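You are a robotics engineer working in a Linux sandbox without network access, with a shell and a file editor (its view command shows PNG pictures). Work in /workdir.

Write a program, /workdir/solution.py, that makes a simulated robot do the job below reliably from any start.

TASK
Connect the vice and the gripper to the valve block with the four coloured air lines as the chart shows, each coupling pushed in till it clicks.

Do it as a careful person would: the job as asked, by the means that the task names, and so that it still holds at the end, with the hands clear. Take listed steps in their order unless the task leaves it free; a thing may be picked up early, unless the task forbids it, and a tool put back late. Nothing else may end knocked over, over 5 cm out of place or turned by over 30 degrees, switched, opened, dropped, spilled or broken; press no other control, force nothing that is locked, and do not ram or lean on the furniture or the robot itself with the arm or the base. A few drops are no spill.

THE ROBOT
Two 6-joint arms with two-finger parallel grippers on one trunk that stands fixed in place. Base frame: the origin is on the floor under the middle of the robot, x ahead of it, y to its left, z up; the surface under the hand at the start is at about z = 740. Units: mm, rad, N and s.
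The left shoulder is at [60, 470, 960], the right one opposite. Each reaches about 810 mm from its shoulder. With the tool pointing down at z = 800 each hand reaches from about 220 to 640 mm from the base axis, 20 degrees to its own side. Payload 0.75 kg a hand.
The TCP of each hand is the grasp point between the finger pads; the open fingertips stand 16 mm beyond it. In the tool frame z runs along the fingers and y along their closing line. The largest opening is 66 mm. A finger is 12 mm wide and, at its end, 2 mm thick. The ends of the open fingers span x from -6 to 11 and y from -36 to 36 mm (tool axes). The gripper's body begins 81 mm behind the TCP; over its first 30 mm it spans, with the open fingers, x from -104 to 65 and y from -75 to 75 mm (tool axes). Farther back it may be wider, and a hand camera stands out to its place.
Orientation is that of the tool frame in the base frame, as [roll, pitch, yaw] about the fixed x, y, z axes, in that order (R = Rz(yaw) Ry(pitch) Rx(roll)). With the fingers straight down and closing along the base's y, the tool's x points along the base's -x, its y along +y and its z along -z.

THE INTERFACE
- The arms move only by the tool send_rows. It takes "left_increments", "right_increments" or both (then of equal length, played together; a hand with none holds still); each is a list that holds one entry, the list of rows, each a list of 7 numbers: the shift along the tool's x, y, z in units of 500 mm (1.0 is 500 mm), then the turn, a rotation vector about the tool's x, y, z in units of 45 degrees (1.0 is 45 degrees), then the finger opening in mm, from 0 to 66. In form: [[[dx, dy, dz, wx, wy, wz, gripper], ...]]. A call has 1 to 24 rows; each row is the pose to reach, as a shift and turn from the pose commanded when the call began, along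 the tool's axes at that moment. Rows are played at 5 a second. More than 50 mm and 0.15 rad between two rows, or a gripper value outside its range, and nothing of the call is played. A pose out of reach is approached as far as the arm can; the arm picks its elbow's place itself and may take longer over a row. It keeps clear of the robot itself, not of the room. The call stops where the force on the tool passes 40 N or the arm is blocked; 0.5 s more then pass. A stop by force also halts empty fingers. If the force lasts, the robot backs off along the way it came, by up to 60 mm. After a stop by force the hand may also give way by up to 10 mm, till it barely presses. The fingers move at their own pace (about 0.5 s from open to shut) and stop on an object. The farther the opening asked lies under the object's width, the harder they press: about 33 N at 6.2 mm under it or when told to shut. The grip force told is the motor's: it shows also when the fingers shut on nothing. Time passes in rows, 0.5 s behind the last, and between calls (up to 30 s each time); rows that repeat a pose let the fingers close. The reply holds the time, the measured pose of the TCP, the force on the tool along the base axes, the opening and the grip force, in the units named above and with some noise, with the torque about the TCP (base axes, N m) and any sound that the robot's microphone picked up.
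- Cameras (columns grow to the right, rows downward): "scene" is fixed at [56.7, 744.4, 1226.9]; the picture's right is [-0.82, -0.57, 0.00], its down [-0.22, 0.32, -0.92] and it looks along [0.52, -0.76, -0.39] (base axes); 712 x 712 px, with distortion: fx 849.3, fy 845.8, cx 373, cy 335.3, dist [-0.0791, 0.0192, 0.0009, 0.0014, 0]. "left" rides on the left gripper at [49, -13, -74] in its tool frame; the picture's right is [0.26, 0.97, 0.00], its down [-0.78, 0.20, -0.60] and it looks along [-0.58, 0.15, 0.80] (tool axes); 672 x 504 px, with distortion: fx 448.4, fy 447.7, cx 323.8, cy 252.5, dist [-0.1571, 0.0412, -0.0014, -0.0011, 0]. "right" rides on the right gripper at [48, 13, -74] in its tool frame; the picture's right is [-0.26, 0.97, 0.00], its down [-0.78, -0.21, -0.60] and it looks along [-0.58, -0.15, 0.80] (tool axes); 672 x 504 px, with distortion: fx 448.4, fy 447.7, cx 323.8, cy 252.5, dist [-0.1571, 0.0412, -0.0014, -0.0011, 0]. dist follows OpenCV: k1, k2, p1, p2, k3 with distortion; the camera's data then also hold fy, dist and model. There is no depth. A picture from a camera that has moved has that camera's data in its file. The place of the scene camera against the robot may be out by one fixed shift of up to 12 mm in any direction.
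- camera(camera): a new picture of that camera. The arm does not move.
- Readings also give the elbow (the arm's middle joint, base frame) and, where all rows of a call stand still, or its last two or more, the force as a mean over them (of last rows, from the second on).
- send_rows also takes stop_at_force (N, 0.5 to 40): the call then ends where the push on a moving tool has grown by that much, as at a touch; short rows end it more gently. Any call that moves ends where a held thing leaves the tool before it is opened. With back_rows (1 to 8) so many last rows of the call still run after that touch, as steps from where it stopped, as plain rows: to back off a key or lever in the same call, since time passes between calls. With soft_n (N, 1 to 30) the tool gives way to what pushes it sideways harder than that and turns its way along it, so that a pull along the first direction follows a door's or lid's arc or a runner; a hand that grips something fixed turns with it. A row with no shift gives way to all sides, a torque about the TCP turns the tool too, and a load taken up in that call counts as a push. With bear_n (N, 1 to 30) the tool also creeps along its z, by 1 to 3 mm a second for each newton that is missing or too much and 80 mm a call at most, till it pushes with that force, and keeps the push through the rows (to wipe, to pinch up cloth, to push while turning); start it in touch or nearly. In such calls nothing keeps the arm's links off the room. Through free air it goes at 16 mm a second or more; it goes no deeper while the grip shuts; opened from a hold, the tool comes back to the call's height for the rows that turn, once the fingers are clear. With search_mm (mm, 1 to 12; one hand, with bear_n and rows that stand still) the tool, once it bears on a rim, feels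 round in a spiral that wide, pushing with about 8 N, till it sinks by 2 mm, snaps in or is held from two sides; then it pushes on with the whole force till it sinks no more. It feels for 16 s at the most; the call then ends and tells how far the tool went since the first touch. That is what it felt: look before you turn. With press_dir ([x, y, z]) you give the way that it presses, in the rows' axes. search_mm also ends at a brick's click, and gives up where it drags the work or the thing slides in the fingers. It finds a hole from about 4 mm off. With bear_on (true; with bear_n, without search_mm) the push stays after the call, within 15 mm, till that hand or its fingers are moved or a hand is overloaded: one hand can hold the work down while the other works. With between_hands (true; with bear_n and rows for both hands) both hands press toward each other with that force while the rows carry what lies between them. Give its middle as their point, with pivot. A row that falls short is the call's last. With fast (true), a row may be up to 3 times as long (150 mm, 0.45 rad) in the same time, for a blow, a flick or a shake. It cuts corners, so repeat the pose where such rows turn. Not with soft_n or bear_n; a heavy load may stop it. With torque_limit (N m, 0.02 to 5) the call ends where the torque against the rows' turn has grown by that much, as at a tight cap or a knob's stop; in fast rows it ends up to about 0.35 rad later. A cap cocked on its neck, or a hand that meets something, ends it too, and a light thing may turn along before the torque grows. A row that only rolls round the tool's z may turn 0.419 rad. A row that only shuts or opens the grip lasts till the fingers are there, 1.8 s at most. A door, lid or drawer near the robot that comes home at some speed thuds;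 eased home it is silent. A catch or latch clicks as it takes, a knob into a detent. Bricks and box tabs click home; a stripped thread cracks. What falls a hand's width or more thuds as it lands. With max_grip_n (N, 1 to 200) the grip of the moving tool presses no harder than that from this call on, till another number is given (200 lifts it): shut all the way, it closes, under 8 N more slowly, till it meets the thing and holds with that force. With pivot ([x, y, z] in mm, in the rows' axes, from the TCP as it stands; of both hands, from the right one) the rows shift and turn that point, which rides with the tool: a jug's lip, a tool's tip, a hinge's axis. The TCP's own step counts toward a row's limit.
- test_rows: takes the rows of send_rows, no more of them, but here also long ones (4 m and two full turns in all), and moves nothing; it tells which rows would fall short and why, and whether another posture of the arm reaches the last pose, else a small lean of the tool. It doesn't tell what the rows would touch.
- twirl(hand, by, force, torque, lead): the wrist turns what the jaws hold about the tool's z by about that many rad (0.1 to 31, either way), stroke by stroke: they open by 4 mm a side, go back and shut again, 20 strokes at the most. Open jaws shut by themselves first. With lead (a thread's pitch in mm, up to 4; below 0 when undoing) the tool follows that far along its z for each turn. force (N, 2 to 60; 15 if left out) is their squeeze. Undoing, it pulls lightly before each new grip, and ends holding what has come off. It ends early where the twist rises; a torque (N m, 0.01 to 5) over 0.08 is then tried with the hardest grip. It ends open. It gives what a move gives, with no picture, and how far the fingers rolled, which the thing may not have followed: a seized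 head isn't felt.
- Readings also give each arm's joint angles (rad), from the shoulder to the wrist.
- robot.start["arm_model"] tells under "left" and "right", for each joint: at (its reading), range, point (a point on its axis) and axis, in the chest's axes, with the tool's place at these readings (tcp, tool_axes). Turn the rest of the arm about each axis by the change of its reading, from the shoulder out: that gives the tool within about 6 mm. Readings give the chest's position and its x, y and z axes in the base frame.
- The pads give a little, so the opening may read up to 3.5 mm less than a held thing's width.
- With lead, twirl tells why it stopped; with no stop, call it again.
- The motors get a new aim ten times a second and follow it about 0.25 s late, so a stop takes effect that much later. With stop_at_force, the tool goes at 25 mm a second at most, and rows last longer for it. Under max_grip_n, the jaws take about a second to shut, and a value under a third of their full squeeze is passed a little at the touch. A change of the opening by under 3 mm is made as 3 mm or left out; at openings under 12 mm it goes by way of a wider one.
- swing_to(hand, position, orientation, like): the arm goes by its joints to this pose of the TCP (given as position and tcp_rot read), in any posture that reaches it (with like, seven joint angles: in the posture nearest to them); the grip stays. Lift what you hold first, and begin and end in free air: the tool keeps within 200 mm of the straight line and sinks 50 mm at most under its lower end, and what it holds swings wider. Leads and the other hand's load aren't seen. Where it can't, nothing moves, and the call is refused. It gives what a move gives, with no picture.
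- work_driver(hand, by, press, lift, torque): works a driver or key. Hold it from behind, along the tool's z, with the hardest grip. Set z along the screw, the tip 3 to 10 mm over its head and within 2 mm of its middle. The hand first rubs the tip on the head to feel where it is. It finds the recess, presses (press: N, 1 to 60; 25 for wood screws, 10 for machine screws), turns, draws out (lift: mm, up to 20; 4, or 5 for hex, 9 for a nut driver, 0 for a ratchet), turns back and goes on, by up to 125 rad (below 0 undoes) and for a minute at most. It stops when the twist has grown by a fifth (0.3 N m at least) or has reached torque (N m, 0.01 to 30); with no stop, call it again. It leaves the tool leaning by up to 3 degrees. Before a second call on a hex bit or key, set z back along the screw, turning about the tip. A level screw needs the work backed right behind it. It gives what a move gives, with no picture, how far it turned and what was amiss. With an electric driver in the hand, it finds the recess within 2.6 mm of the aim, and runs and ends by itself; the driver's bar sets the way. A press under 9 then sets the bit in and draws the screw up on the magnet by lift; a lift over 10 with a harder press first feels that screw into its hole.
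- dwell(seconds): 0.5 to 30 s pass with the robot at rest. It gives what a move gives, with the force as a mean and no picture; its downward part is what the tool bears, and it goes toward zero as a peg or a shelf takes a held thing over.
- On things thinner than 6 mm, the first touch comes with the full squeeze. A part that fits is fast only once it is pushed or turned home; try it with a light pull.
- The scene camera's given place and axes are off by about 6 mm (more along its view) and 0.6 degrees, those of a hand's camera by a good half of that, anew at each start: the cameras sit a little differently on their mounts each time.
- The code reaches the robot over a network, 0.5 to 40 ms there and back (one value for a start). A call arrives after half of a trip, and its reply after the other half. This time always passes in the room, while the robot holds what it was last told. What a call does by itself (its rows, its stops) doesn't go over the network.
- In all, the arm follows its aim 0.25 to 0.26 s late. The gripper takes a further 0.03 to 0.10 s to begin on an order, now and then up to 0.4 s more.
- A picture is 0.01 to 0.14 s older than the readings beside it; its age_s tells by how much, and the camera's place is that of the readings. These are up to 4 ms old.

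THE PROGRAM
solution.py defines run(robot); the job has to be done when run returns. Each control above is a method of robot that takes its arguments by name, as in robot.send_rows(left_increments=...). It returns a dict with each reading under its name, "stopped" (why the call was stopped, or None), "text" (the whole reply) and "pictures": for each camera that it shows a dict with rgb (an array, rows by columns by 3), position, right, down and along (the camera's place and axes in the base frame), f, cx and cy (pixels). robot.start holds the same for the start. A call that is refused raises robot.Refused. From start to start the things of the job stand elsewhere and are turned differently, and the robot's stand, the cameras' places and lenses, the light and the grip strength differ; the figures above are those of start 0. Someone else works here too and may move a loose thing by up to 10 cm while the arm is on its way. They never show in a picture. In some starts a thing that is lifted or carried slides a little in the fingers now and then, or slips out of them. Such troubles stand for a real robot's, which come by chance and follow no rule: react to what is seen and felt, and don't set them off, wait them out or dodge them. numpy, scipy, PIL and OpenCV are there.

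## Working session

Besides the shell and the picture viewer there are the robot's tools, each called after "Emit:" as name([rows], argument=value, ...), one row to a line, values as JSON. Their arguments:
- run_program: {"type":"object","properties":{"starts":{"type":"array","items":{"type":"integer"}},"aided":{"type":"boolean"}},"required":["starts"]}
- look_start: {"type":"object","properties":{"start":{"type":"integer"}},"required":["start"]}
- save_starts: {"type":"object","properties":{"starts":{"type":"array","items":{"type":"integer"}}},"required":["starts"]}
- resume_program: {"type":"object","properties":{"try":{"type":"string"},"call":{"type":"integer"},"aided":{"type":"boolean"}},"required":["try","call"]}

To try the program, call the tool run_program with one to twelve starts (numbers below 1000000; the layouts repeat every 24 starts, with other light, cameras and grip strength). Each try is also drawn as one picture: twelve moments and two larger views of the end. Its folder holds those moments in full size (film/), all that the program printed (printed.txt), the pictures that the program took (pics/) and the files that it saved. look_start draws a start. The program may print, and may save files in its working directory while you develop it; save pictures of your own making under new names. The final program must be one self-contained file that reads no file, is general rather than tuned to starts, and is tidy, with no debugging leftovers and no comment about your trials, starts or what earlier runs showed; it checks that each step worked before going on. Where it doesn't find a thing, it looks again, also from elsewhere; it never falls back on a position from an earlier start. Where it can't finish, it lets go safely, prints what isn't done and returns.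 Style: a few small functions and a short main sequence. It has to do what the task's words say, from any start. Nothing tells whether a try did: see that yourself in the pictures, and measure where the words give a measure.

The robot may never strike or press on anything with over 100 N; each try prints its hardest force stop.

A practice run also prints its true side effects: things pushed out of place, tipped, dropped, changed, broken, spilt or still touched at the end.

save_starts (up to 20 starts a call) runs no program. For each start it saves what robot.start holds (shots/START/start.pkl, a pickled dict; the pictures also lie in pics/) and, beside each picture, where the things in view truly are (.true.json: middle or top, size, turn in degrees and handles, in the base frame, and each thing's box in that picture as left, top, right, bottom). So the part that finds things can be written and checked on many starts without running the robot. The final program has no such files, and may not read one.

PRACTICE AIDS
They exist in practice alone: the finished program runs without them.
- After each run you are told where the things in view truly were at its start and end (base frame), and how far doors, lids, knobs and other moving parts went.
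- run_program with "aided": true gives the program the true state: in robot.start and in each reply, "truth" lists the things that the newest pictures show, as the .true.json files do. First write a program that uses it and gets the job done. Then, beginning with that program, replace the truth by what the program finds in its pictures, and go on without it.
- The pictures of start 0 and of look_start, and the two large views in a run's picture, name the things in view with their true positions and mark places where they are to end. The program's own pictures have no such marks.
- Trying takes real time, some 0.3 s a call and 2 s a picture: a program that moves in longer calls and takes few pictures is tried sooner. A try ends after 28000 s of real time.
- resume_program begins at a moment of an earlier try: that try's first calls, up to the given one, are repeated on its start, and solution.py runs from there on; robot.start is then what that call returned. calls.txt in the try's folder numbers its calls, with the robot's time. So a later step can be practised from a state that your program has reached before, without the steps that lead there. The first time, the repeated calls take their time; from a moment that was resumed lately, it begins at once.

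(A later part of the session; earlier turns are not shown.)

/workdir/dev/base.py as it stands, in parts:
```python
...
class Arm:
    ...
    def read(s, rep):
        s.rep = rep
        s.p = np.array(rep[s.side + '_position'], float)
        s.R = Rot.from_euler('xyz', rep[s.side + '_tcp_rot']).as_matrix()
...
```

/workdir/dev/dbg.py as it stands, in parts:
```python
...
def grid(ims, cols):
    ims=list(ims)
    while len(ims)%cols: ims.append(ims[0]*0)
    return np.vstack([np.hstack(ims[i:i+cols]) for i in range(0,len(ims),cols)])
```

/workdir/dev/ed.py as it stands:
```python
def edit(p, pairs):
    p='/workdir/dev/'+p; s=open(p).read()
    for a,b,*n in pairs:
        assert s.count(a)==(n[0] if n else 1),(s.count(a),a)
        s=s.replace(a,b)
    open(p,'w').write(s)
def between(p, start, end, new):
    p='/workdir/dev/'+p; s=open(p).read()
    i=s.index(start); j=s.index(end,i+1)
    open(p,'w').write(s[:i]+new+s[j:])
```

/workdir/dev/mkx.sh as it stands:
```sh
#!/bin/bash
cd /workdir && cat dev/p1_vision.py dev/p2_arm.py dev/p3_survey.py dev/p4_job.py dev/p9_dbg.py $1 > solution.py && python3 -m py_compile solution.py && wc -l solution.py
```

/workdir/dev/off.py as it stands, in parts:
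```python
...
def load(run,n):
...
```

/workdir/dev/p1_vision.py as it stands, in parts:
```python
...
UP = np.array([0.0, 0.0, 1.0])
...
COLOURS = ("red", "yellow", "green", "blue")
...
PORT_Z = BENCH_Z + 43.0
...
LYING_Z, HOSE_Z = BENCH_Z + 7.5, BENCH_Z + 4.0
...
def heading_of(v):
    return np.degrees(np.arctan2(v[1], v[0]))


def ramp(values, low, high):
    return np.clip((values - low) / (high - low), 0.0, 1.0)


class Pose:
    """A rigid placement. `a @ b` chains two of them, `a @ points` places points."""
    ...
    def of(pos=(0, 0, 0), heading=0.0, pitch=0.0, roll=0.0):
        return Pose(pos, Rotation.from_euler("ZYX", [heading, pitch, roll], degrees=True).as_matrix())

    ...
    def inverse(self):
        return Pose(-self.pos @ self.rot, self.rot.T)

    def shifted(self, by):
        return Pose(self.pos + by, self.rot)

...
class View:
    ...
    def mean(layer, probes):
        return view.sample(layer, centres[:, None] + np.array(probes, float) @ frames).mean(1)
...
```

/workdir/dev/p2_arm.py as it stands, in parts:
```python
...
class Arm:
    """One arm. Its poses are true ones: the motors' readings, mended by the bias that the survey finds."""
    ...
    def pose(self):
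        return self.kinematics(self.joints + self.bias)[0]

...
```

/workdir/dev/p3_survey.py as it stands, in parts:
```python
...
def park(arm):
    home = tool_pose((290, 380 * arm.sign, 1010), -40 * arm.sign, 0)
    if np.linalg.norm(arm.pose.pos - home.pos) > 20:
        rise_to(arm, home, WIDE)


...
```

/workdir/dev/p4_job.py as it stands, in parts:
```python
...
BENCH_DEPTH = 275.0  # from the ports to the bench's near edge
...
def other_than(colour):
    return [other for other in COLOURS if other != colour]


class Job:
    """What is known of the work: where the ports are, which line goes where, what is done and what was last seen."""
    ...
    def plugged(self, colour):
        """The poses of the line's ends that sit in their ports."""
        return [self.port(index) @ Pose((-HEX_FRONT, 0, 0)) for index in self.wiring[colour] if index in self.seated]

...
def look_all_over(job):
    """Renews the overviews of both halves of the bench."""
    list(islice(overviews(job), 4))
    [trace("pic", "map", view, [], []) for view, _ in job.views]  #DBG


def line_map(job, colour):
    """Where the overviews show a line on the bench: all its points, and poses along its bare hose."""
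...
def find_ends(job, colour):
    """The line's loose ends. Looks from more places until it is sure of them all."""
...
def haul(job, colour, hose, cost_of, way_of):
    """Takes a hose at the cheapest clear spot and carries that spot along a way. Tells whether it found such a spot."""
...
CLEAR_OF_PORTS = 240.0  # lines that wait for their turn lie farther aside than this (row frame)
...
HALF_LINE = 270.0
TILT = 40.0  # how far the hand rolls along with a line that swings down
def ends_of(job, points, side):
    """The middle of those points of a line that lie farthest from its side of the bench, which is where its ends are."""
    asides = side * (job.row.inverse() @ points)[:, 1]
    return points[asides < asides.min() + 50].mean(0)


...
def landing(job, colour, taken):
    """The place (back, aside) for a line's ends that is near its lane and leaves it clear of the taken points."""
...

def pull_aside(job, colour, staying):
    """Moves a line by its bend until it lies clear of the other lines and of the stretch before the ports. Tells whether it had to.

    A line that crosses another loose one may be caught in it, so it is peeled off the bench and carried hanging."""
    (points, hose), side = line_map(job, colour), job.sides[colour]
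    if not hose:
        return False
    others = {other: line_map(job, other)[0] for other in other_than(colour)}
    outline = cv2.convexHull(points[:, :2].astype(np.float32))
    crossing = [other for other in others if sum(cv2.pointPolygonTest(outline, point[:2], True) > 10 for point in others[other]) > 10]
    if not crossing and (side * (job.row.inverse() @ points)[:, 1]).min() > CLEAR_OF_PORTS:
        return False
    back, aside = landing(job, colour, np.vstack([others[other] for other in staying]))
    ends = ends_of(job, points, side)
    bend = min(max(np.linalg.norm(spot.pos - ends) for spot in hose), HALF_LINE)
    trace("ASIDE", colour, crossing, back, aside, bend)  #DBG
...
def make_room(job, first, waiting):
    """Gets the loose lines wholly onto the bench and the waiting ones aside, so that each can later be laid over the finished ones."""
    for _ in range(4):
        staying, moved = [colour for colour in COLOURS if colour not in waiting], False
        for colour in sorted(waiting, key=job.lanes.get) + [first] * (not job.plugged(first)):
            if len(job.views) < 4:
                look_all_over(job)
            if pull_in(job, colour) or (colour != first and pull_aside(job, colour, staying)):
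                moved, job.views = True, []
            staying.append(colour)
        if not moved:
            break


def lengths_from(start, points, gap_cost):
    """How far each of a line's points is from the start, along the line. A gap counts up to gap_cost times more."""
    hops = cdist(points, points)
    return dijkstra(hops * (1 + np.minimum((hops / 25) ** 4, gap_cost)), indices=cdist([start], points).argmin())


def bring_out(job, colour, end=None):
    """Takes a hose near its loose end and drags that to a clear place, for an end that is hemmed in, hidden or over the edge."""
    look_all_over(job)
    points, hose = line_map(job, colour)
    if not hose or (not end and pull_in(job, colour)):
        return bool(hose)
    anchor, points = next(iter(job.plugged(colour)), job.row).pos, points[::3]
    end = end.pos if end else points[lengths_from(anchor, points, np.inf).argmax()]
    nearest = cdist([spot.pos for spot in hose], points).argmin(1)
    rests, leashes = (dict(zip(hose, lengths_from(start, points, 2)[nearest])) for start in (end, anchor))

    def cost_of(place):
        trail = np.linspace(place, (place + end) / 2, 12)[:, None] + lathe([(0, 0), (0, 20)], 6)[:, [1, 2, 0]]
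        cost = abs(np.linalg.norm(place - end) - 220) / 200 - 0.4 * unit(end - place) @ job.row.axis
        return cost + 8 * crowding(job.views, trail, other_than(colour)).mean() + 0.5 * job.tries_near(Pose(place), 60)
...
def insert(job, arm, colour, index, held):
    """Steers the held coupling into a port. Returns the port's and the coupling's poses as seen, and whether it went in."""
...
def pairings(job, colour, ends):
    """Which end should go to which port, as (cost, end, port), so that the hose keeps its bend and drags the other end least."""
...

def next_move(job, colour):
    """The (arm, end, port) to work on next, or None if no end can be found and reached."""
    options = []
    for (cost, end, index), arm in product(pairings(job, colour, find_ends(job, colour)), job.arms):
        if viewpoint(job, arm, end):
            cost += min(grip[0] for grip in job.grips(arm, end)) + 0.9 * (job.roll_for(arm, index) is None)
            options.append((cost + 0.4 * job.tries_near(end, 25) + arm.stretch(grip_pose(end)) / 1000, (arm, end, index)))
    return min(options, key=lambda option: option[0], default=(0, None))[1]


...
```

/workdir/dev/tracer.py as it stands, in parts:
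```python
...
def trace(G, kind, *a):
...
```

View /workdir/v/a.png

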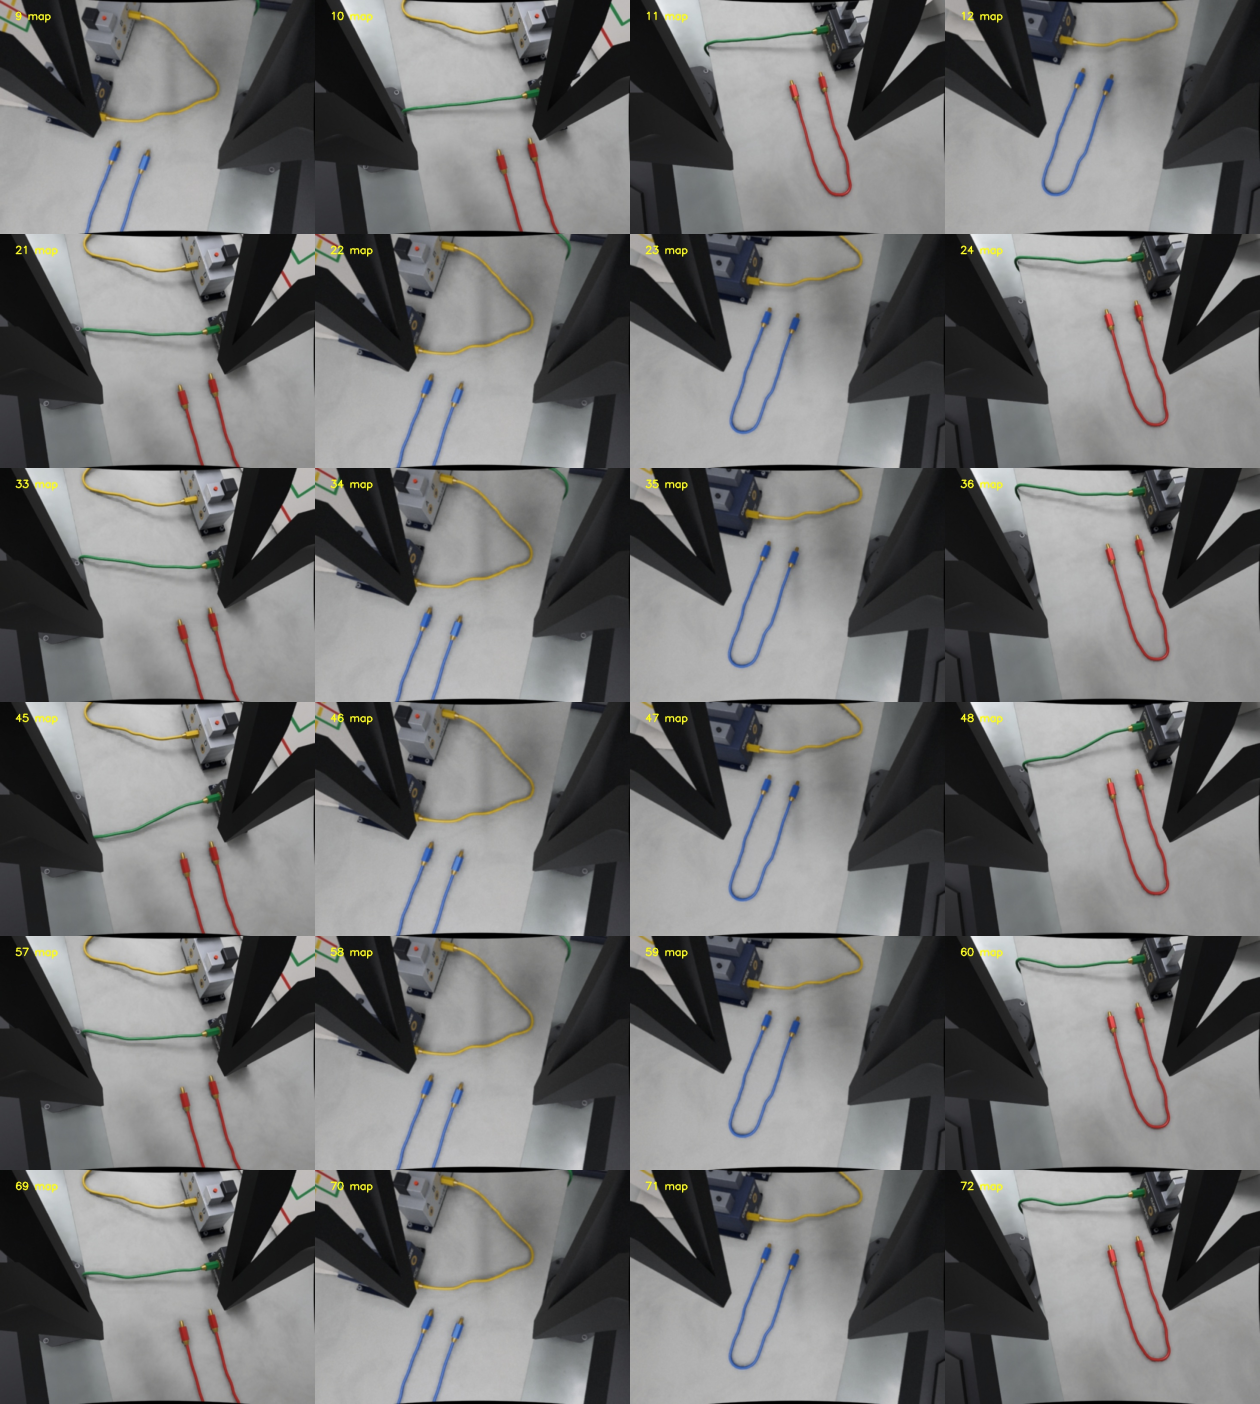

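```bash
cd /workdir && python3 - <<'E'
import sys; sys.path.insert(0,'/workdir/dev')
from ed import *
P='p4_job.py'
between(P,'def pull_aside','def lengths_from','''def over_edge(job, points):
    return points[(job.row.inverse() @ points)[:, 0] < 2 - BENCH_DEPTH]


def pull_in(job, colour):
    """Swings a line whose bend juts over the bench's edge about its ends, onto the bench. Tells whether it had to."""
    (points, hose), side = line_map(job, colour), job.sides[colour]
    jutting = over_edge(job, points)
    if not len(jutting) or np.ptp(jutting[:, 1]) < 45:
        return False
    ends = ends_of(job, points, side)
    x, y, _ = job.row.inverse() @ ends
    trace("PULLIN", colour, ends, jutting.mean(0))  #DBG

    def swinging(spot):
        place = job.row @ (-170, y + side * np.sqrt(max(np.sum((spot.pos - ends) ** 2) - (x + 170) ** 2, 0)), HOSE_Z - PORT_Z)
        goal = Pose.of(place, spot.heading + heading_of(place - ends) - heading_of(spot.pos - ends))
        return [spot.shifted(UP * 25), goal.shifted(UP * 25), goal.shifted(UP * 10)]
    return haul(job, colour, hose, lambda spot: cdist([spot.pos], jutting).min() / 50 - np.linalg.norm(spot.pos - ends) / 60, swinging)


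def pull_aside(job, colour, staying):
    """Moves a line by its bend until it lies clear of the others, the edge and the stretch before the ports. Tells whether it had to.

    A line that dangles, or crosses another loose one and may be caught in it, is peeled off the bench and carried hanging."""
    (points, hose), side = line_map(job, colour), job.sides[colour]
    if not hose:
        return False
    others = {other: line_map(job, other)[0] for other in other_than(colour)}
    outline = cv2.convexHull(points[:, :2].astype(np.float32))
    crossing = [other for other in others if sum(cv2.pointPolygonTest(outline, point[:2], True) > 10 for point in others[other]) > 10]
    in_the_way = crossing or (side * (job.row.inverse() @ points)[:, 1]).min() < CLEAR_OF_PORTS
    dangles = len(over_edge(job, points)) > 0
    if not dangles and (colour in staying or not in_the_way):
        return False
    back, aside = landing(job, colour, np.vstack([others[other] for other in staying if other != colour]))
    ends, top = ends_of(job, points, side), 400 if dangles else 320
    bend = min(max(np.linalg.norm(spot.pos - ends) for spot in hose), HALF_LINE)
    trace("ASIDE", colour, crossing, back, aside, bend, dangles)  #DBG

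    def in_lane(spot, share, height):
        place = job.row @ (-back, side * min(aside + share * np.linalg.norm(spot.pos - ends), 610), HOSE_Z + height - PORT_Z)
        return Pose.of(place, spot.heading + 90 * side - heading_of(spot.pos - ends))

    def dragging(spot):
        return [spot.shifted(UP * 25), in_lane(spot, 1, 25), in_lane(spot, 1, 10)]

    def hanging(spot):
        way = [spot.shifted((ends - spot.pos) * share + UP * height) for share, height in ((0.05, 100), (0.2, 220), (0.33, top))]
        way += [in_lane(spot, share, height) for share, height in ((0.1, top), (0.1, top - 50), (0.45, 210), (0.75, 130), (1, 35), (1.1, 10))]
        return [Pose(pose.pos, Pose.of(roll=side * TILT * ramp(pose.pos[2] - HOSE_Z, 10, 250)).rot @ pose.rot) for pose in way]

    ways = [hanging, dragging] if (dangles or crossing) and not any(job.plugged(other) for other in crossing) else [dragging]
    return any(haul(job, colour, hose, lambda spot: abs(bend - np.linalg.norm(spot.pos - ends)) / 40, way) for way in ways)


def make_room(job, first, waiting):
    """Gets the loose lines wholly onto the bench and the waiting ones aside, so that each can later be laid over the finished ones."""
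    for _ in range(4):
        staying, moved = [colour for colour in COLOURS if colour not in waiting], False
        for colour in sorted(waiting, key=job.lanes.get) + [first] * (not job.plugged(first)):
            if len(job.views) < 4:
                look_all_over(job)
            if pull_in(job, colour) or pull_aside(job, colour, staying):
                moved, job.views = True, []
            staying.append(colour)
        if not moved:
            break


''')
edit(P,[('''    if not hose or (not end and pull_in(job, colour)):
        return bool(hose)
''','''    if not hose:
        return False
'''),
('"""Takes a hose near its loose end and drags that to a clear place, for an end that is hemmed in, hidden or over the edge."""','"""Takes a hose near its loose end and drags that to a clear place, for an end that is hemmed in or hidden."""'),
('''def next_move(job, colour):
    """The (arm, end, port) to work on next, or None if no end can be found and reached."""
    options = []
    for (cost, end, index), arm in product(pairings(job, colour, find_ends(job, colour)), job.arms):
''','''def next_move(job, colour):
    """The (arm, end, port) to work on next, or None if no end can be found and reached."""
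    options, ends = [], find_ends(job, colour)
    if len(ends) < 2 and not job.plugged(colour) and make_room(job, colour, []):
        ends = find_ends(job, colour)
    for (cost, end, index), arm in product(pairings(job, colour, ends), job.arms):
'''),
('''    for _ in range(4):
        staying, moved''','''    for turn in range(4):
        staying, moved'''),
('''        if not moved:
            break


def lengths''','''        if not moved:
            break
    return turn > 0


def lengths'''),
('''so that each can later be laid over the finished ones."""
    for turn''','''to be laid over the finished ones later.

    Tells whether it had to move any."""
    for turn''')])
E
cat > dev/x12.py <<'E'


def run(robot):
    import pickle, sys
    sys.path.insert(0, '/workdir/dev')
    import tracer
    st = pickle.load(open('/workdir/runs/037_start25/state/117.pkl', 'rb'))
    tracer.CALLS[0] = st['call']; tracer.ORDER[:] = st['order']
    arms = [Arm(robot, "left"), Arm(robot, "right")]
    for arm, d in zip(arms, st['arms']): arm.__dict__.update(d)
    job = Job(arms, Pose(*st['row']), st['wiring'])
    job.seated, job.last_arm = st['seated'], arms[st['last']]
    job.sides, job.lanes, job.unheard = st['sides'], st['lanes'], st['unheard']
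    make_room(job, 'yellow', ['green', 'blue', 'red'])
    for arm in arms: park(arm)
E
dev/mkx.sh dev/x12.py; cat dev/x7.py; cat > dev/mp.py <<'E'
import sys,cv2,re,glob
sys.path.insert(0,'/workdir/dev'); import dbg
ims=[]
for d in sorted(glob.glob('/workdir/runs/'+sys.argv[1])):
    ns=[int(n) for n in re.findall(r'pic (\d+) map',open(d+'/log.txt').read())]
    if len(sys.argv)>2: ns=[n for k in sys.argv[2:] for n in (ns[4*int(k):][:4])]
    for n in ns:
        im=cv2.resize(cv2.imread(f'{d}/dbg/{n:03d}.jpg'),None,fx=0.4,fy=0.4,interpolation=cv2.INTER_AREA); cv2.putText(im,d.split('start')[1],(240,25),0,0.6,(0,0,255),2); ims.append(im)
cv2.imwrite('/workdir/v/a.png',dbg.grid(ims,4))
E
```

```text
1459 solution.py


def run(robot):
    arms = [Arm(robot, "left"), Arm(robot, "right")]
    row = survey(arms)
    job = Job(arms, row, read_wiring(arms, row))
    trace("state", job, None, None)
    make_room(job)
```

Emit:
resume_program(try="037_start25", call=117)

```text
start 25: the program ran to its end; ended at 351 s after 61 calls; force stops 0; side effects: none; picture: runs/039_start25/film.png
truly, at the start (base frame, mm): blue air line middle [466.0, 274.0, 744.0]; blue coupling middle [399.0, 146.0, 747.0], turned 46.0 degrees; blue coupling middle [445.0, 131.0, 747.0], turned 85.0 degrees; yellow air line middle [291.0, -245.0, 744.0]; yellow coupling middle [306.0, -101.0, 747.0], turned -10.0 degrees; yellow coupling middle [352.0, -114.0, 747.0], turned 11.0 degrees; red air line middle [499.0, -247.0, 744.0]; red coupling middle [449.0, -113.0, 747.0], turned 107.0 degrees; red coupling middle [496.0, -104.0, 747.0], turned 104.0 degrees; green air line middle [271.0, 114.0, 742.0]; green coupling middle [326.0, -19.0, 747.0], turned -136.0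 degrees; green coupling middle [367.0, 7.0, 747.0], turned -155.0 degrees
truly, at the end (base frame, mm): blue air line middle [472.0, 427.0, 744.0]; blue coupling middle [456.0, 281.0, 747.0], turned 90.0 degrees; blue coupling middle [490.0, 289.0, 747.0], turned 35.0 degrees; yellow air line middle [341.0, -244.0, 744.0]; yellow coupling middle [305.0, -99.0, 747.0], turned 123.0 degrees; yellow coupling middle [360.0, -105.0, 747.0], turned -178.0 degrees; red air line middle [474.0, -431.0, 744.0]; red coupling middle [437.0, -292.0, 747.0], turned 29.0 degrees; red coupling middle [509.0, -287.0, 747.0], turned 97.0 degrees; green air line middle [370.0, 465.0, 745.0]; green coupling middle [435.0, 322.0, 747.0], turned 61.0 degrees; green coupling middle [382.0, 341.0, 748.0], turned -167.0 degrees
```

```bash
cd /workdir && python3 dev/an.py '039_*'; grep -n "PULLIN\|ASIDE\|HAUL\|EV \|FAST\|gripped\|BRING" runs/039_start25/log.txt | cut -c1-200; python3 dev/mp.py '039_*'
```

```text
===== 039_start25
 as-g H(0.89,l) w5 in-y H(-3.39,r) w5
12:ASIDE green [] 180 340 226.66 True
13:HAUL 0.89 left [281.3 513.5 756.7] hpr[ 144.4   17.6 -167.4] 9 [363.9 571.6 766.7] hpr[ 113.    17.6 -167.4]
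20:gripped 4.8 32.2 4
35:PULLIN yellow [ 315.6 -100.7  744. ] [ 255.3 -266.   744. ]
36:HAUL -3.39 right [ 286.2 -334.9  756.7] hpr[  61.3   17.6 -167.4] 3 [ 374.4 -329.3  766.7] hpr[  82.9   17.6 -167.4]
43:gripped 4.8 33.7 4
```

View /workdir/v/a.png

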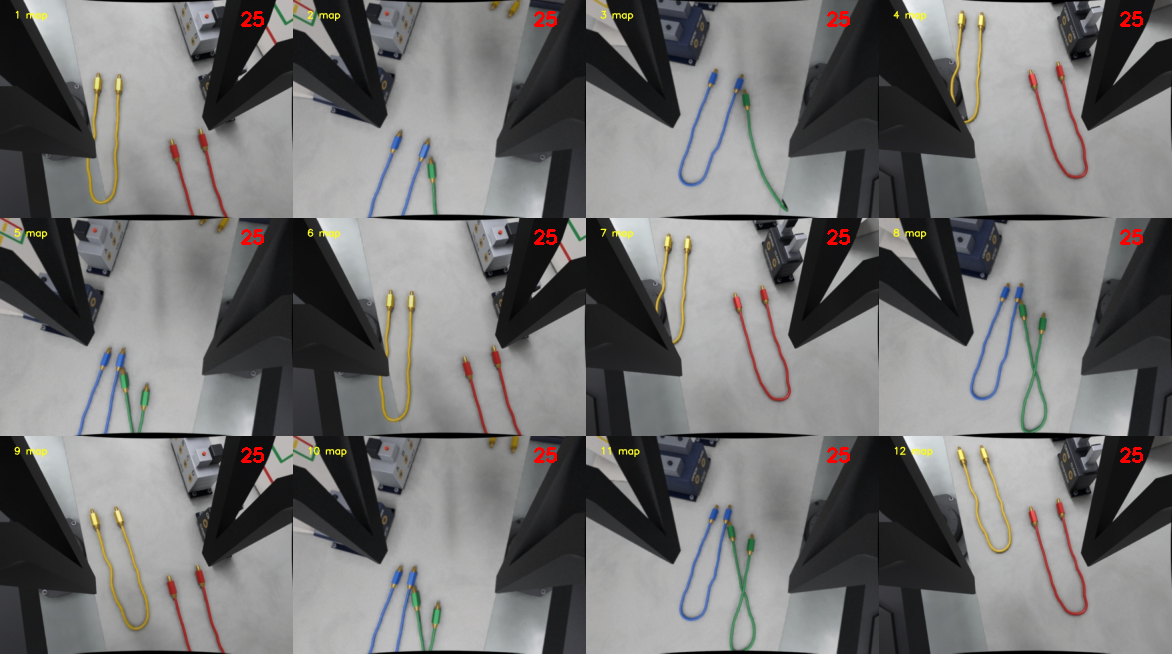

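```bash
cd /workdir && cat dev/mk.sh && dev/mk.sh; wc -l solution.py dev/p*.py; cat dev/p1_vision.py
```

```text
#!/bin/bash
cd /workdir && cat dev/p1_vision.py dev/p2_arm.py dev/p3_survey.py dev/p4_job.py dev/p9_dbg.py > solution.py && python3 -m py_compile solution.py && wc -l solution.py
1444 solution.py
  1444 solution.py
   396 dev/p1_vision.py
   164 dev/p2_arm.py
    85 dev/p3_survey.py
   792 dev/p4_job.py
     7 dev/p9_dbg.py
  2888 total
"""Connects the vice and the gripper to the valve block with four air lines, as the chart shows."""
from itertools import islice, product

import cv2
import numpy as np
from scipy import ndimage
from scipy.optimize import least_squares
from scipy.sparse.csgraph import dijkstra
from scipy.spatial.distance import cdist
from scipy.spatial.transform import Rotation

UP = np.array([0.0, 0.0, 1.0])
BENCH_Z = 740.0
COLOURS = ("red", "yellow", "green", "blue")
HUES = {"red": 2, "yellow": 43, "green": 140, "blue": 220}
CHROMA = {"red": (1, -1, 0), "yellow": (0.25, 0.75, -1), "green": (-0.8, 1, -0.2), "blue": (-0.5, -0.5, 1)}

# The blocks are bolted down in one row. Row frame: x into the ports, y to the left, z up.
PORTS = ["vice OPEN", "vice CLOSE", "valve A", "valve B", "valve C", "valve D", "gripper OPEN", "gripper CLOSE"]
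PORT_Y = np.array([225.0, 177.0, 60.0, 20.0, -20.0, -60.0, -177.0, -225.0])
PORT_BLOCK = [name.split()[0] for name in PORTS]
PORT_Z = BENCH_Z + 43.0
RING_RADIUS, RING_HOLE = 10.1, 6.05

# Coupling frame: origin in its middle, x toward the nipple's tip.
TIP, HEX_FRONT, HEX_BACK, TAIL = 25.0, 12.2, -16.0, -25.0
LYING_Z, HOSE_Z = BENCH_Z + 7.5, BENCH_Z + 4.0


def lathe(profile, sides):
    """Corner points of a solid around the x axis with the given (x, radius) profile."""
    angles = np.arange(sides) * 2 * np.pi / sides
    return np.array([[x, r * np.cos(a), r * np.sin(a)] for x, r in profile for a in angles])


NIPPLE = lathe([(HEX_FRONT, 3.9), (TIP - 1.9, 3.9), (TIP - 0.95, 3.65), (TIP - 0.25, 2.95), (TIP, 2.0)], 16)
HEXAGON = lathe([(HEX_BACK, 8.66), (HEX_FRONT, 8.66)], 6)
FERRULE = lathe([(TAIL, 4.45), (HEX_BACK, 6.3)], 16)
STUB = lathe([(TAIL - 8, 2.9), (TAIL, 2.9)], 16)


# ---------------------------------------------------------------- geometry

def unit(v):
    return v / np.linalg.norm(v, axis=-1, keepdims=True)


def heading_of(v):
    return np.degrees(np.arctan2(v[1], v[0]))


def ramp(values, low, high):
    return np.clip((values - low) / (high - low), 0.0, 1.0)


class Pose:
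    """A rigid placement. `a @ b` chains two of them, `a @ points` places points."""

    def __init__(self, pos=(0, 0, 0), rot=None):
        self.pos = np.array(pos, float)
        self.rot = np.eye(3) if rot is None else np.array(rot, float)

    @staticmethod
    def of(pos=(0, 0, 0), heading=0.0, pitch=0.0, roll=0.0):
        return Pose(pos, Rotation.from_euler("ZYX", [heading, pitch, roll], degrees=True).as_matrix())

    def __matmul__(self, other):
        if isinstance(other, Pose):
            return Pose(self @ other.pos, self.rot @ other.rot)
        return np.asarray(other, float) @ self.rot.T + self.pos

    def inverse(self):
        return Pose(-self.pos @ self.rot, self.rot.T)

    def shifted(self, by):
        return Pose(self.pos + by, self.rot)

    def nudged(self, step):
        """Shifted (mm) and turned (rotation vector, degrees) along its own axes."""
        return self @ Pose(step[:3], Rotation.from_rotvec(step[3:], degrees=True).as_matrix())

    def twist_to(self, other):
        """The shift (mm) and turn (rad) in base axes that lead to the other pose."""
        return np.r_[other.pos - self.pos, Rotation.from_matrix(other.rot @ self.rot.T).as_rotvec()]

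    @property
    def axis(self):
        return self.rot[:, 0]

    @property
    def heading(self):
        return heading_of(self.axis)


def refine(pose, misfit, spread):
    """The pose near the given one with the least misfit; spread tells how far off each freedom may be."""
    spread = np.array(spread, float)
    fit = least_squares(lambda x: np.r_[misfit(pose.nudged(x * spread)), x], np.zeros(6), ftol=1e-5, max_nfev=30)
    return pose.nudged(fit.x * spread)


def forgiving(errors, scale):
    """Residuals in units of scale, in which outliers count for little."""
    return np.sign(errors) * np.sqrt(np.log1p((errors / scale) ** 2))


# ---------------------------------------------------------------- pictures

class View:
    """A hand camera's picture, freed of distortion and colour cast, with its colours told apart."""

    def __init__(self, picture):
        axes = np.array([picture["right"], picture["down"], picture["along"]], float).T
        self.camera = Pose(picture["position"], Rotation.from_matrix(axes).as_matrix())
        lens = np.array([[picture["f"], 0, picture["cx"]], [0, picture.get("fy", picture["f"]), picture["cy"]], [0, 0, 1]])
        self.lens = lens + [[0, 0, 30], [0, 0, 20], [0, 0, 0]]
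        rgb = np.asarray(picture["rgb"], np.float32)
        size = (rgb.shape[1] + 60, rgb.shape[0] + 40)
        maps = cv2.initUndistortRectifyMap(lens, np.array(picture.get("dist", [0] * 5), float), None, self.lens, size, cv2.CV_32FC1)
        self.rgb = cv2.GaussianBlur(cv2.remap(rgb / self.white(rgb), *maps, cv2.INTER_LINEAR), (0, 0), 0.8)
        self.hue, self.sat, self.val = cv2.split(cv2.cvtColor(self.rgb, cv2.COLOR_RGB2HSV))
        self.paint = {colour: self.tinted(hue) for colour, hue in HUES.items()}
        self.gold, self.mixes = self.paint["yellow"], {}

    @staticmethod
    def white(rgb):
        """The colour of the light grey things, which fill most of a picture."""
        pixels = rgb[::3, ::3].reshape(-1, 3)
        top = pixels.max(1)
        grey = pixels[(np.ptp(pixels, axis=1) < 0.3 * top) & (top > 0.5 * np.percentile(top, 95))]
        if len(grey) < 100:
            return np.full(3, 160.0, np.float32)
        return (np.median(grey / grey.mean(1, keepdims=True), 0) * np.percentile(grey.mean(1), 60)).astype(np.float32)

    def tinted(self, hue):
        off = np.abs((self.hue - hue + 180) % 360 - 180)
        return ramp(off, 24, 15) * ramp(self.sat, 0.2, 0.42) * ramp(self.sat * self.val, 0.05, 0.14)

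    def painted(self, colours):
        """Where the picture shows any of these colours."""
        key = tuple(colours)
        if key not in self.mixes:
            self.mixes[key] = np.max([self.paint[colour] for colour in colours], 0)
        return self.mixes[key]

    def chroma(self, colour):
        return self.rgb @ np.array(CHROMA[colour], np.float32)

    def project(self, points):
        seen = (self.camera.inverse() @ points) @ self.lens.T
        return seen[..., :2] / np.maximum(seen[..., 2:], 1e-3)

    def rays(self, pixels):
        pixels = np.asarray(pixels, float)
        lifted = np.concatenate([pixels, np.ones_like(pixels[..., :1])], -1)
        return unit(lifted @ np.linalg.inv(self.lens).T @ self.camera.rot.T)

    def on_plane(self, pixels, point, normal=UP):
        rays = self.rays(pixels)
        return self.camera.pos + rays * (((point - self.camera.pos) @ normal) / (rays @ normal))[..., None]

    def sample(self, layer, points):
        return read_layer(layer, self.project(points))


def read_layer(layer, pixels):
    return ndimage.map_coordinates(layer, [pixels[..., 1], pixels[..., 0]], order=1)


def find_edges(layer, pixels, normals, reach):
    """Where the layer drops most along each normal, and whether it drops enough to be an edge."""
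    steps = np.arange(-reach - 2, reach + 2.1, 0.5)
    profiles = read_layer(layer, pixels[:, None] + normals[:, None] * steps[:, None])
    drops = -np.gradient(profiles, 0.5, axis=1)
    best = 4 + np.argmax((drops * np.exp(-0.5 * (steps / reach) ** 2))[:, 4:-4], axis=1)
    around = best[:, None] + np.arange(-4, 5)
    near = np.take_along_axis(drops, around, 1)
    weights = np.maximum(near - 0.5 * near[:, 4:5], 0) + 1e-9
    offsets = (weights * steps[around]).sum(1) / weights.sum(1)
    return pixels + normals * offsets[:, None], near[:, 4] > 0.012


def fit_outline(view, pose, outline, spread, reaches):
    """Pulls a model's outline onto the picture's edges. Returns the pose and the share of outline that lies on one."""
    start = pose
    spread = np.array(spread, float)
    for reach in reaches:
        pieces = [(points, normals, *find_edges(layer, view.project(pose @ points), normals, reach))
                  for layer, points, normals in outline(pose) if len(points)]
        if not pieces:
            return pose, 0.0
        points, normals, edges, found = (np.concatenate(column) for column in zip(*pieces))
        scale = max(0.8, reach / 4)

        def errors(x):
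            return ((view.project(start.nudged(x * spread) @ points) - edges) * normals).sum(1)[found]
        guess = np.zeros(6) if pose is start else guess
        guess = least_squares(lambda x: np.r_[0.5 * forgiving(errors(x), scale), x], guess, ftol=1e-5, max_nfev=25).x
        pose = start.nudged(guess * spread)
    return pose, np.sum(np.abs(errors(guess)) < 1.5) / len(points)


# ---------------------------------------------------------------- couplings

def hull_of(view, pose, corners):
    """The corners on a convex solid's outline, their pixels and the outward normals of the sides that follow them."""
    pixels = view.project(pose @ corners)
    order = cv2.convexHull(pixels.astype(np.float32), returnPoints=False).ravel()
    sides = np.roll(pixels[order], -1, 0) - pixels[order]
    return corners[order], pixels[order], unit(sides @ [[0, -1], [1, 0]] + 1e-9)


def depth_inside(hull, pixels):
    _, corners, normals = hull
    return ((corners * normals).sum(1) - pixels @ normals.T).min(1)


def coupling_outline(view, colour, pose):
    """Points on the visible outlines of a coupling's parts, with the layer that drops there."""
    paint, brass = view.chroma(colour), view.chroma("yellow")
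    parts = [(STUB, paint), (FERRULE, brass), (HEXAGON, paint), (NIPPLE, brass)]
    if (pose.inverse() @ view.camera.pos)[0] > 0:
        parts.reverse()
    hulls = [hull_of(view, pose, corners) for corners, _ in parts]
    for index, ((corners, pixels, normals), (_, layer)) in enumerate(zip(hulls, parts)):
        lengths = np.linalg.norm(np.roll(pixels, -1, 0) - pixels, axis=1)
        along = np.interp(np.arange(0, lengths.sum(), 3.0), np.r_[0, np.cumsum(lengths)], np.arange(len(lengths) + 1))
        side, share = along.astype(int), along[:, None] % 1
        points = corners[side] * (1 - share) + np.roll(corners, -1, 0)[side] * share
        seen = points[:, 0] > TAIL - 5
        for cover in hulls[:index] + (hulls[index + 1:] if colour == "yellow" else []):
            seen &= depth_inside(cover, view.project(pose @ points)) < -1.5
        yield layer, points[seen], normals[side][seen]


def fit_coupling(view, colour, pose, spread):
    """Fits the coupling's shape to the picture, however its hexagon is rolled."""
    def outline(trial):
        return coupling_outline(view, colour, trial)
    fits = [fit_outline(view, pose @ Pose.of(roll=roll), outline, spread, (10, 6, 3, 2)) for roll in (0, 30)]
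    return max(fits, key=lambda fit: fit[1])


def likeness(view, colour, centres, axes):
    """How much the picture looks like a coupling at each of many places (up to 1), by a few probe points."""
    across = unit(np.cross(view.camera.pos - centres, axes))
    frames = np.stack([axes, across, np.cross(axes, across)], 1)
    paint, gold = view.paint[colour], view.gold
    either = np.maximum(paint, gold)
    cover = 0.55 * view.painted([other for other in COLOURS if other not in (colour, "yellow")])

    def mean(layer, probes):
        return view.sample(layer, centres[:, None] + np.array(probes, float) @ frames).mean(1)
    body = mean(np.maximum(paint, cover), [(x, y, -4) for x in (-11, -4, 3, 10) for y in (-5.5, 0, 5.5)])
    nipple = mean(np.maximum(gold, cover), [(20, -1.5, -3), (20, 1.5, -3), (23, 0, -2)])
    ferrule = mean(np.maximum(gold, cover), [(-18, -3, -4), (-18, 3, -4), (-22, 0, -4)])
    hose = mean(np.maximum(paint, cover), [(-29, 0, 0), (-33, 0, 0), (-37, 0, 0)])
    beside = mean(either, [(x, side * y, z) for x, y, z in ((-10, 11, 0), (8, 11, 0), (20, 7, -3), (-27, 7.5, 0)) for side in (-1, 1)])
    ahead = mean(either, [(30, 0, -3), (33, 0, -3)])
    return (3 * body + nipple + ferrule + hose) / 6 - 0.5 * beside - 0.15 * ahead


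def level_couplings(view, colour, middle, radius):
    """The couplings of a colour that the picture shows around a point and at its height, as (pose, likeness)."""
    span = np.arange(-radius, radius, 1.5)
    grid = middle + np.stack(np.meshgrid(span, span, [0], indexing="ij"), -1)[:, :, 0]
    spots = grid[ndimage.uniform_filter(view.sample(view.paint[colour], grid), 7) > 0.72]
    spots = spots[::1 + len(spots) // 300]
    if not len(spots):
        return []
    headings = np.arange(0, 360, 10.0)
    axes = np.array([Pose.of(heading=heading).axis for heading in headings])
    scores = likeness(view, colour, np.tile(spots, (len(axes), 1)), np.repeat(axes, len(spots), 0)).reshape(len(axes), -1)
    best, found = scores.max(0), []
    while len(found) < 4 and best.max() > 0.4:
        index = best.argmax()
        start = Pose.of(spots[index], headings[scores[:, index].argmax()])
        found.append(best_nearby(view, colour, start, np.arange(-7.5, 8, 1.5), np.arange(-2, 2.1), [0], headings=np.arange(-8, 9, 2)))
        best[np.all(np.abs(found[-1][0].inverse() @ spots) < (34, 11, 1), axis=1)] = 0
    return found


def crowding(views, points, colours=COLOURS):
    """For each point, how surely a line is there: one picture shows its paint, and none shows bare bench around it."""
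    painted = np.max([view.sample(view.painted(colours), points) for view, _ in views], 0)
    bare = np.max([view.sample(layer, points) for view, layer in views], 0)
    return painted * (1 - bare)


def with_bare(view, margin):
    """The view and where it shows neither a line nor a finger within so many pixels."""
    bare = (view.painted(COLOURS) < 0.3) & (view.val > 0.45)
    return view, ndimage.minimum_filter(bare.astype(np.float32), 2 * margin + 1)


def best_nearby(view, colour, pose, xs, ys, zs, headings=(0,), pitches=(0,)):
    """The likeliest pose among shifts and turns of the given one, and its likeness."""
    trials = np.stack(np.meshgrid(xs, ys, zs, headings, pitches), -1).reshape(-1, 5).astype(float)
    turns = Rotation.from_euler("ZY", trials[:, 3:], degrees=True).as_matrix()
    scores = likeness(view, colour, pose @ trials[:, :3], turns[:, :, 0] @ pose.rot.T)
    best = np.argmax(scores - 1e-3 * np.abs(trials).sum(1))
    return pose @ Pose(trials[best, :3], turns[best]), scores[best]


# ---------------------------------------------------------------- ports and chart

def port_of(row, index):
    return row @ Pose((0, PORT_Y[index], 0))


def ring_outline(view, pose, offsets, hidden=()):
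    """Points on both edges of the gold rings that lie at these offsets along a pose's y."""
    layer = view.chroma("yellow")
    for radius, outward in ((RING_RADIUS, 1), (RING_HOLE, -1)):
        circle = lathe([(0, radius)], int(radius * 6))
        for offset in offsets:
            points = circle + (0, offset, 0)
            pixels = view.project(pose @ points)
            normals = unit((np.roll(pixels, -1, 0) - np.roll(pixels, 1, 0)) @ [[0, -1], [1, 0]])
            normals *= outward * np.sign(((pixels - pixels.mean(0)) * normals).sum())
            seen = np.ones(len(points), bool)
            for hull in hidden:
                seen &= depth_inside(hull, pixels) < -3
            yield layer, points[seen], normals[seen]


def whole_rings(view):
    """The gold rings that are seen in full, as (place, block that the face around them looks like)."""
    contours, tree = cv2.findContours((view.gold > 0.6).astype(np.uint8), cv2.RETR_CCOMP, cv2.CHAIN_APPROX_NONE)
    rings = []
    for contour, links in zip(contours, tree[0] if contours else []):
        if links[3] >= 0 or links[2] < 0 or len(contour) < 25:
            continue
        centre, widths, _ = cv2.fitEllipse(contour)
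        if abs(cv2.contourArea(contour) / (np.pi * widths[0] * widths[1] / 4) - 1) > 0.06:
            continue
        ray = view.rays(centre)
        spread = np.percentile(np.arccos(np.minimum(view.rays(contour[:, 0]) @ ray, 1)), 92)
        around = centre + (contour[:, 0] - centre) * 1.35
        red, _, blue = (np.median(read_layer(view.rgb[..., k], around)) for k in range(3))
        block = "valve" if red > 0.55 else "vice" if blue > 1.25 * red else "gripper"
        rings.append((view.camera.pos + ray * RING_RADIUS / np.tan(spread), block))
    return [ring for ring in rings if abs(ring[0][2] - PORT_Z) < 45]


def find_row(view, guess, doubt):
    """The pose of the row of ports as this picture shows it and the middle of the seen ports' offsets, or None."""
    rings = whole_rings(view)
    if len(rings) < 2:
        return None
    places = guess.inverse() @ np.array([place for place, _ in rings])
    options = {}
    for shift in (places[:, 1, None] - PORT_Y).ravel():
        gaps = np.abs(places[:, 1, None] - shift - PORT_Y)
        pairs = tuple((ring, port) for ring, port in enumerate(gaps.argmin(1)) if gaps[ring, port] < 13)
        fitting = sum(1 if rings[ring][1] == PORT_BLOCK[port] else 0.2 for ring, port in pairs)
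        options[pairs] = fitting - 0.5 * (shift / doubt) ** 2
    pairs, *others = sorted(options, key=options.get, reverse=True)
    rivals = [other for other in others if not set(other) & set(pairs)]
    if len(pairs) < 2 or (rivals and options[pairs] - options[rivals[0]] < 0.5):
        return None
    seen = np.array([rings[ring][0] for ring, _ in pairs])
    offsets = PORT_Y[[port for _, port in pairs]]
    middle, offsets = offsets.mean(), offsets - offsets.mean()

    def misfit(pose):
        points = pose @ np.outer(offsets, (0, 1, 0))
        return np.r_[(view.project(points) - view.project(seen)).ravel(), (points - seen).ravel() / 8]
    pose = refine(Pose(seen.mean(0), guess.rot), misfit, (20, 20, 20, 4, 4, 4))
    pose, share = fit_outline(view, pose, lambda trial: ring_outline(view, trial, offsets), (20, 20, 20, 4, 4, 4), (4, 2, 2))
    return (pose, middle) if share > 0.7 else None


def read_chart(view, row):
    """The two ports that the chart gives to each colour, or None. Its eight dots stand in the order of the ports."""
    dots = []
    for colour in COLOURS:
        thickness = ndimage.distance_transform_edt(view.paint[colour] > 0.5)
        smooth = ndimage.gaussian_filter(thickness, 1)
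        peaks = np.argwhere((smooth == ndimage.maximum_filter(smooth, 13)) & (thickness > 2))
        found = []
        for v, u in peaks:
            place = row.inverse() @ view.on_plane((u, v), row @ (250, 0, 0), row.axis)
            around = (u, v) + lathe([(0, 2 * thickness[v, u] + 2)], 24)[:, 1:]
            on_card = np.mean((read_layer(view.val, around) > 0.6) & (read_layer(view.sat, around) < 0.25)) > 0.55
            if on_card and abs(place[1]) < 400 and 50 < place[2] < 250:
                found.append((smooth[v, u], place[1], place[2], colour))
        dots += sorted(found, reverse=True)[:2]
    if len(dots) < 8:
        return None
    dots.sort(key=lambda dot: -dot[1])
    _, ys, zs, colours = zip(*dots)
    in_line = np.abs(np.polyval(np.polyfit(ys, zs, 1), ys) - zs).max() < 5
    if not in_line or set(colours[2:6]) != set(COLOURS):
        return None
    return {colour: [port for port in range(8) if colours[port] == colour] for colour in COLOURS}
```

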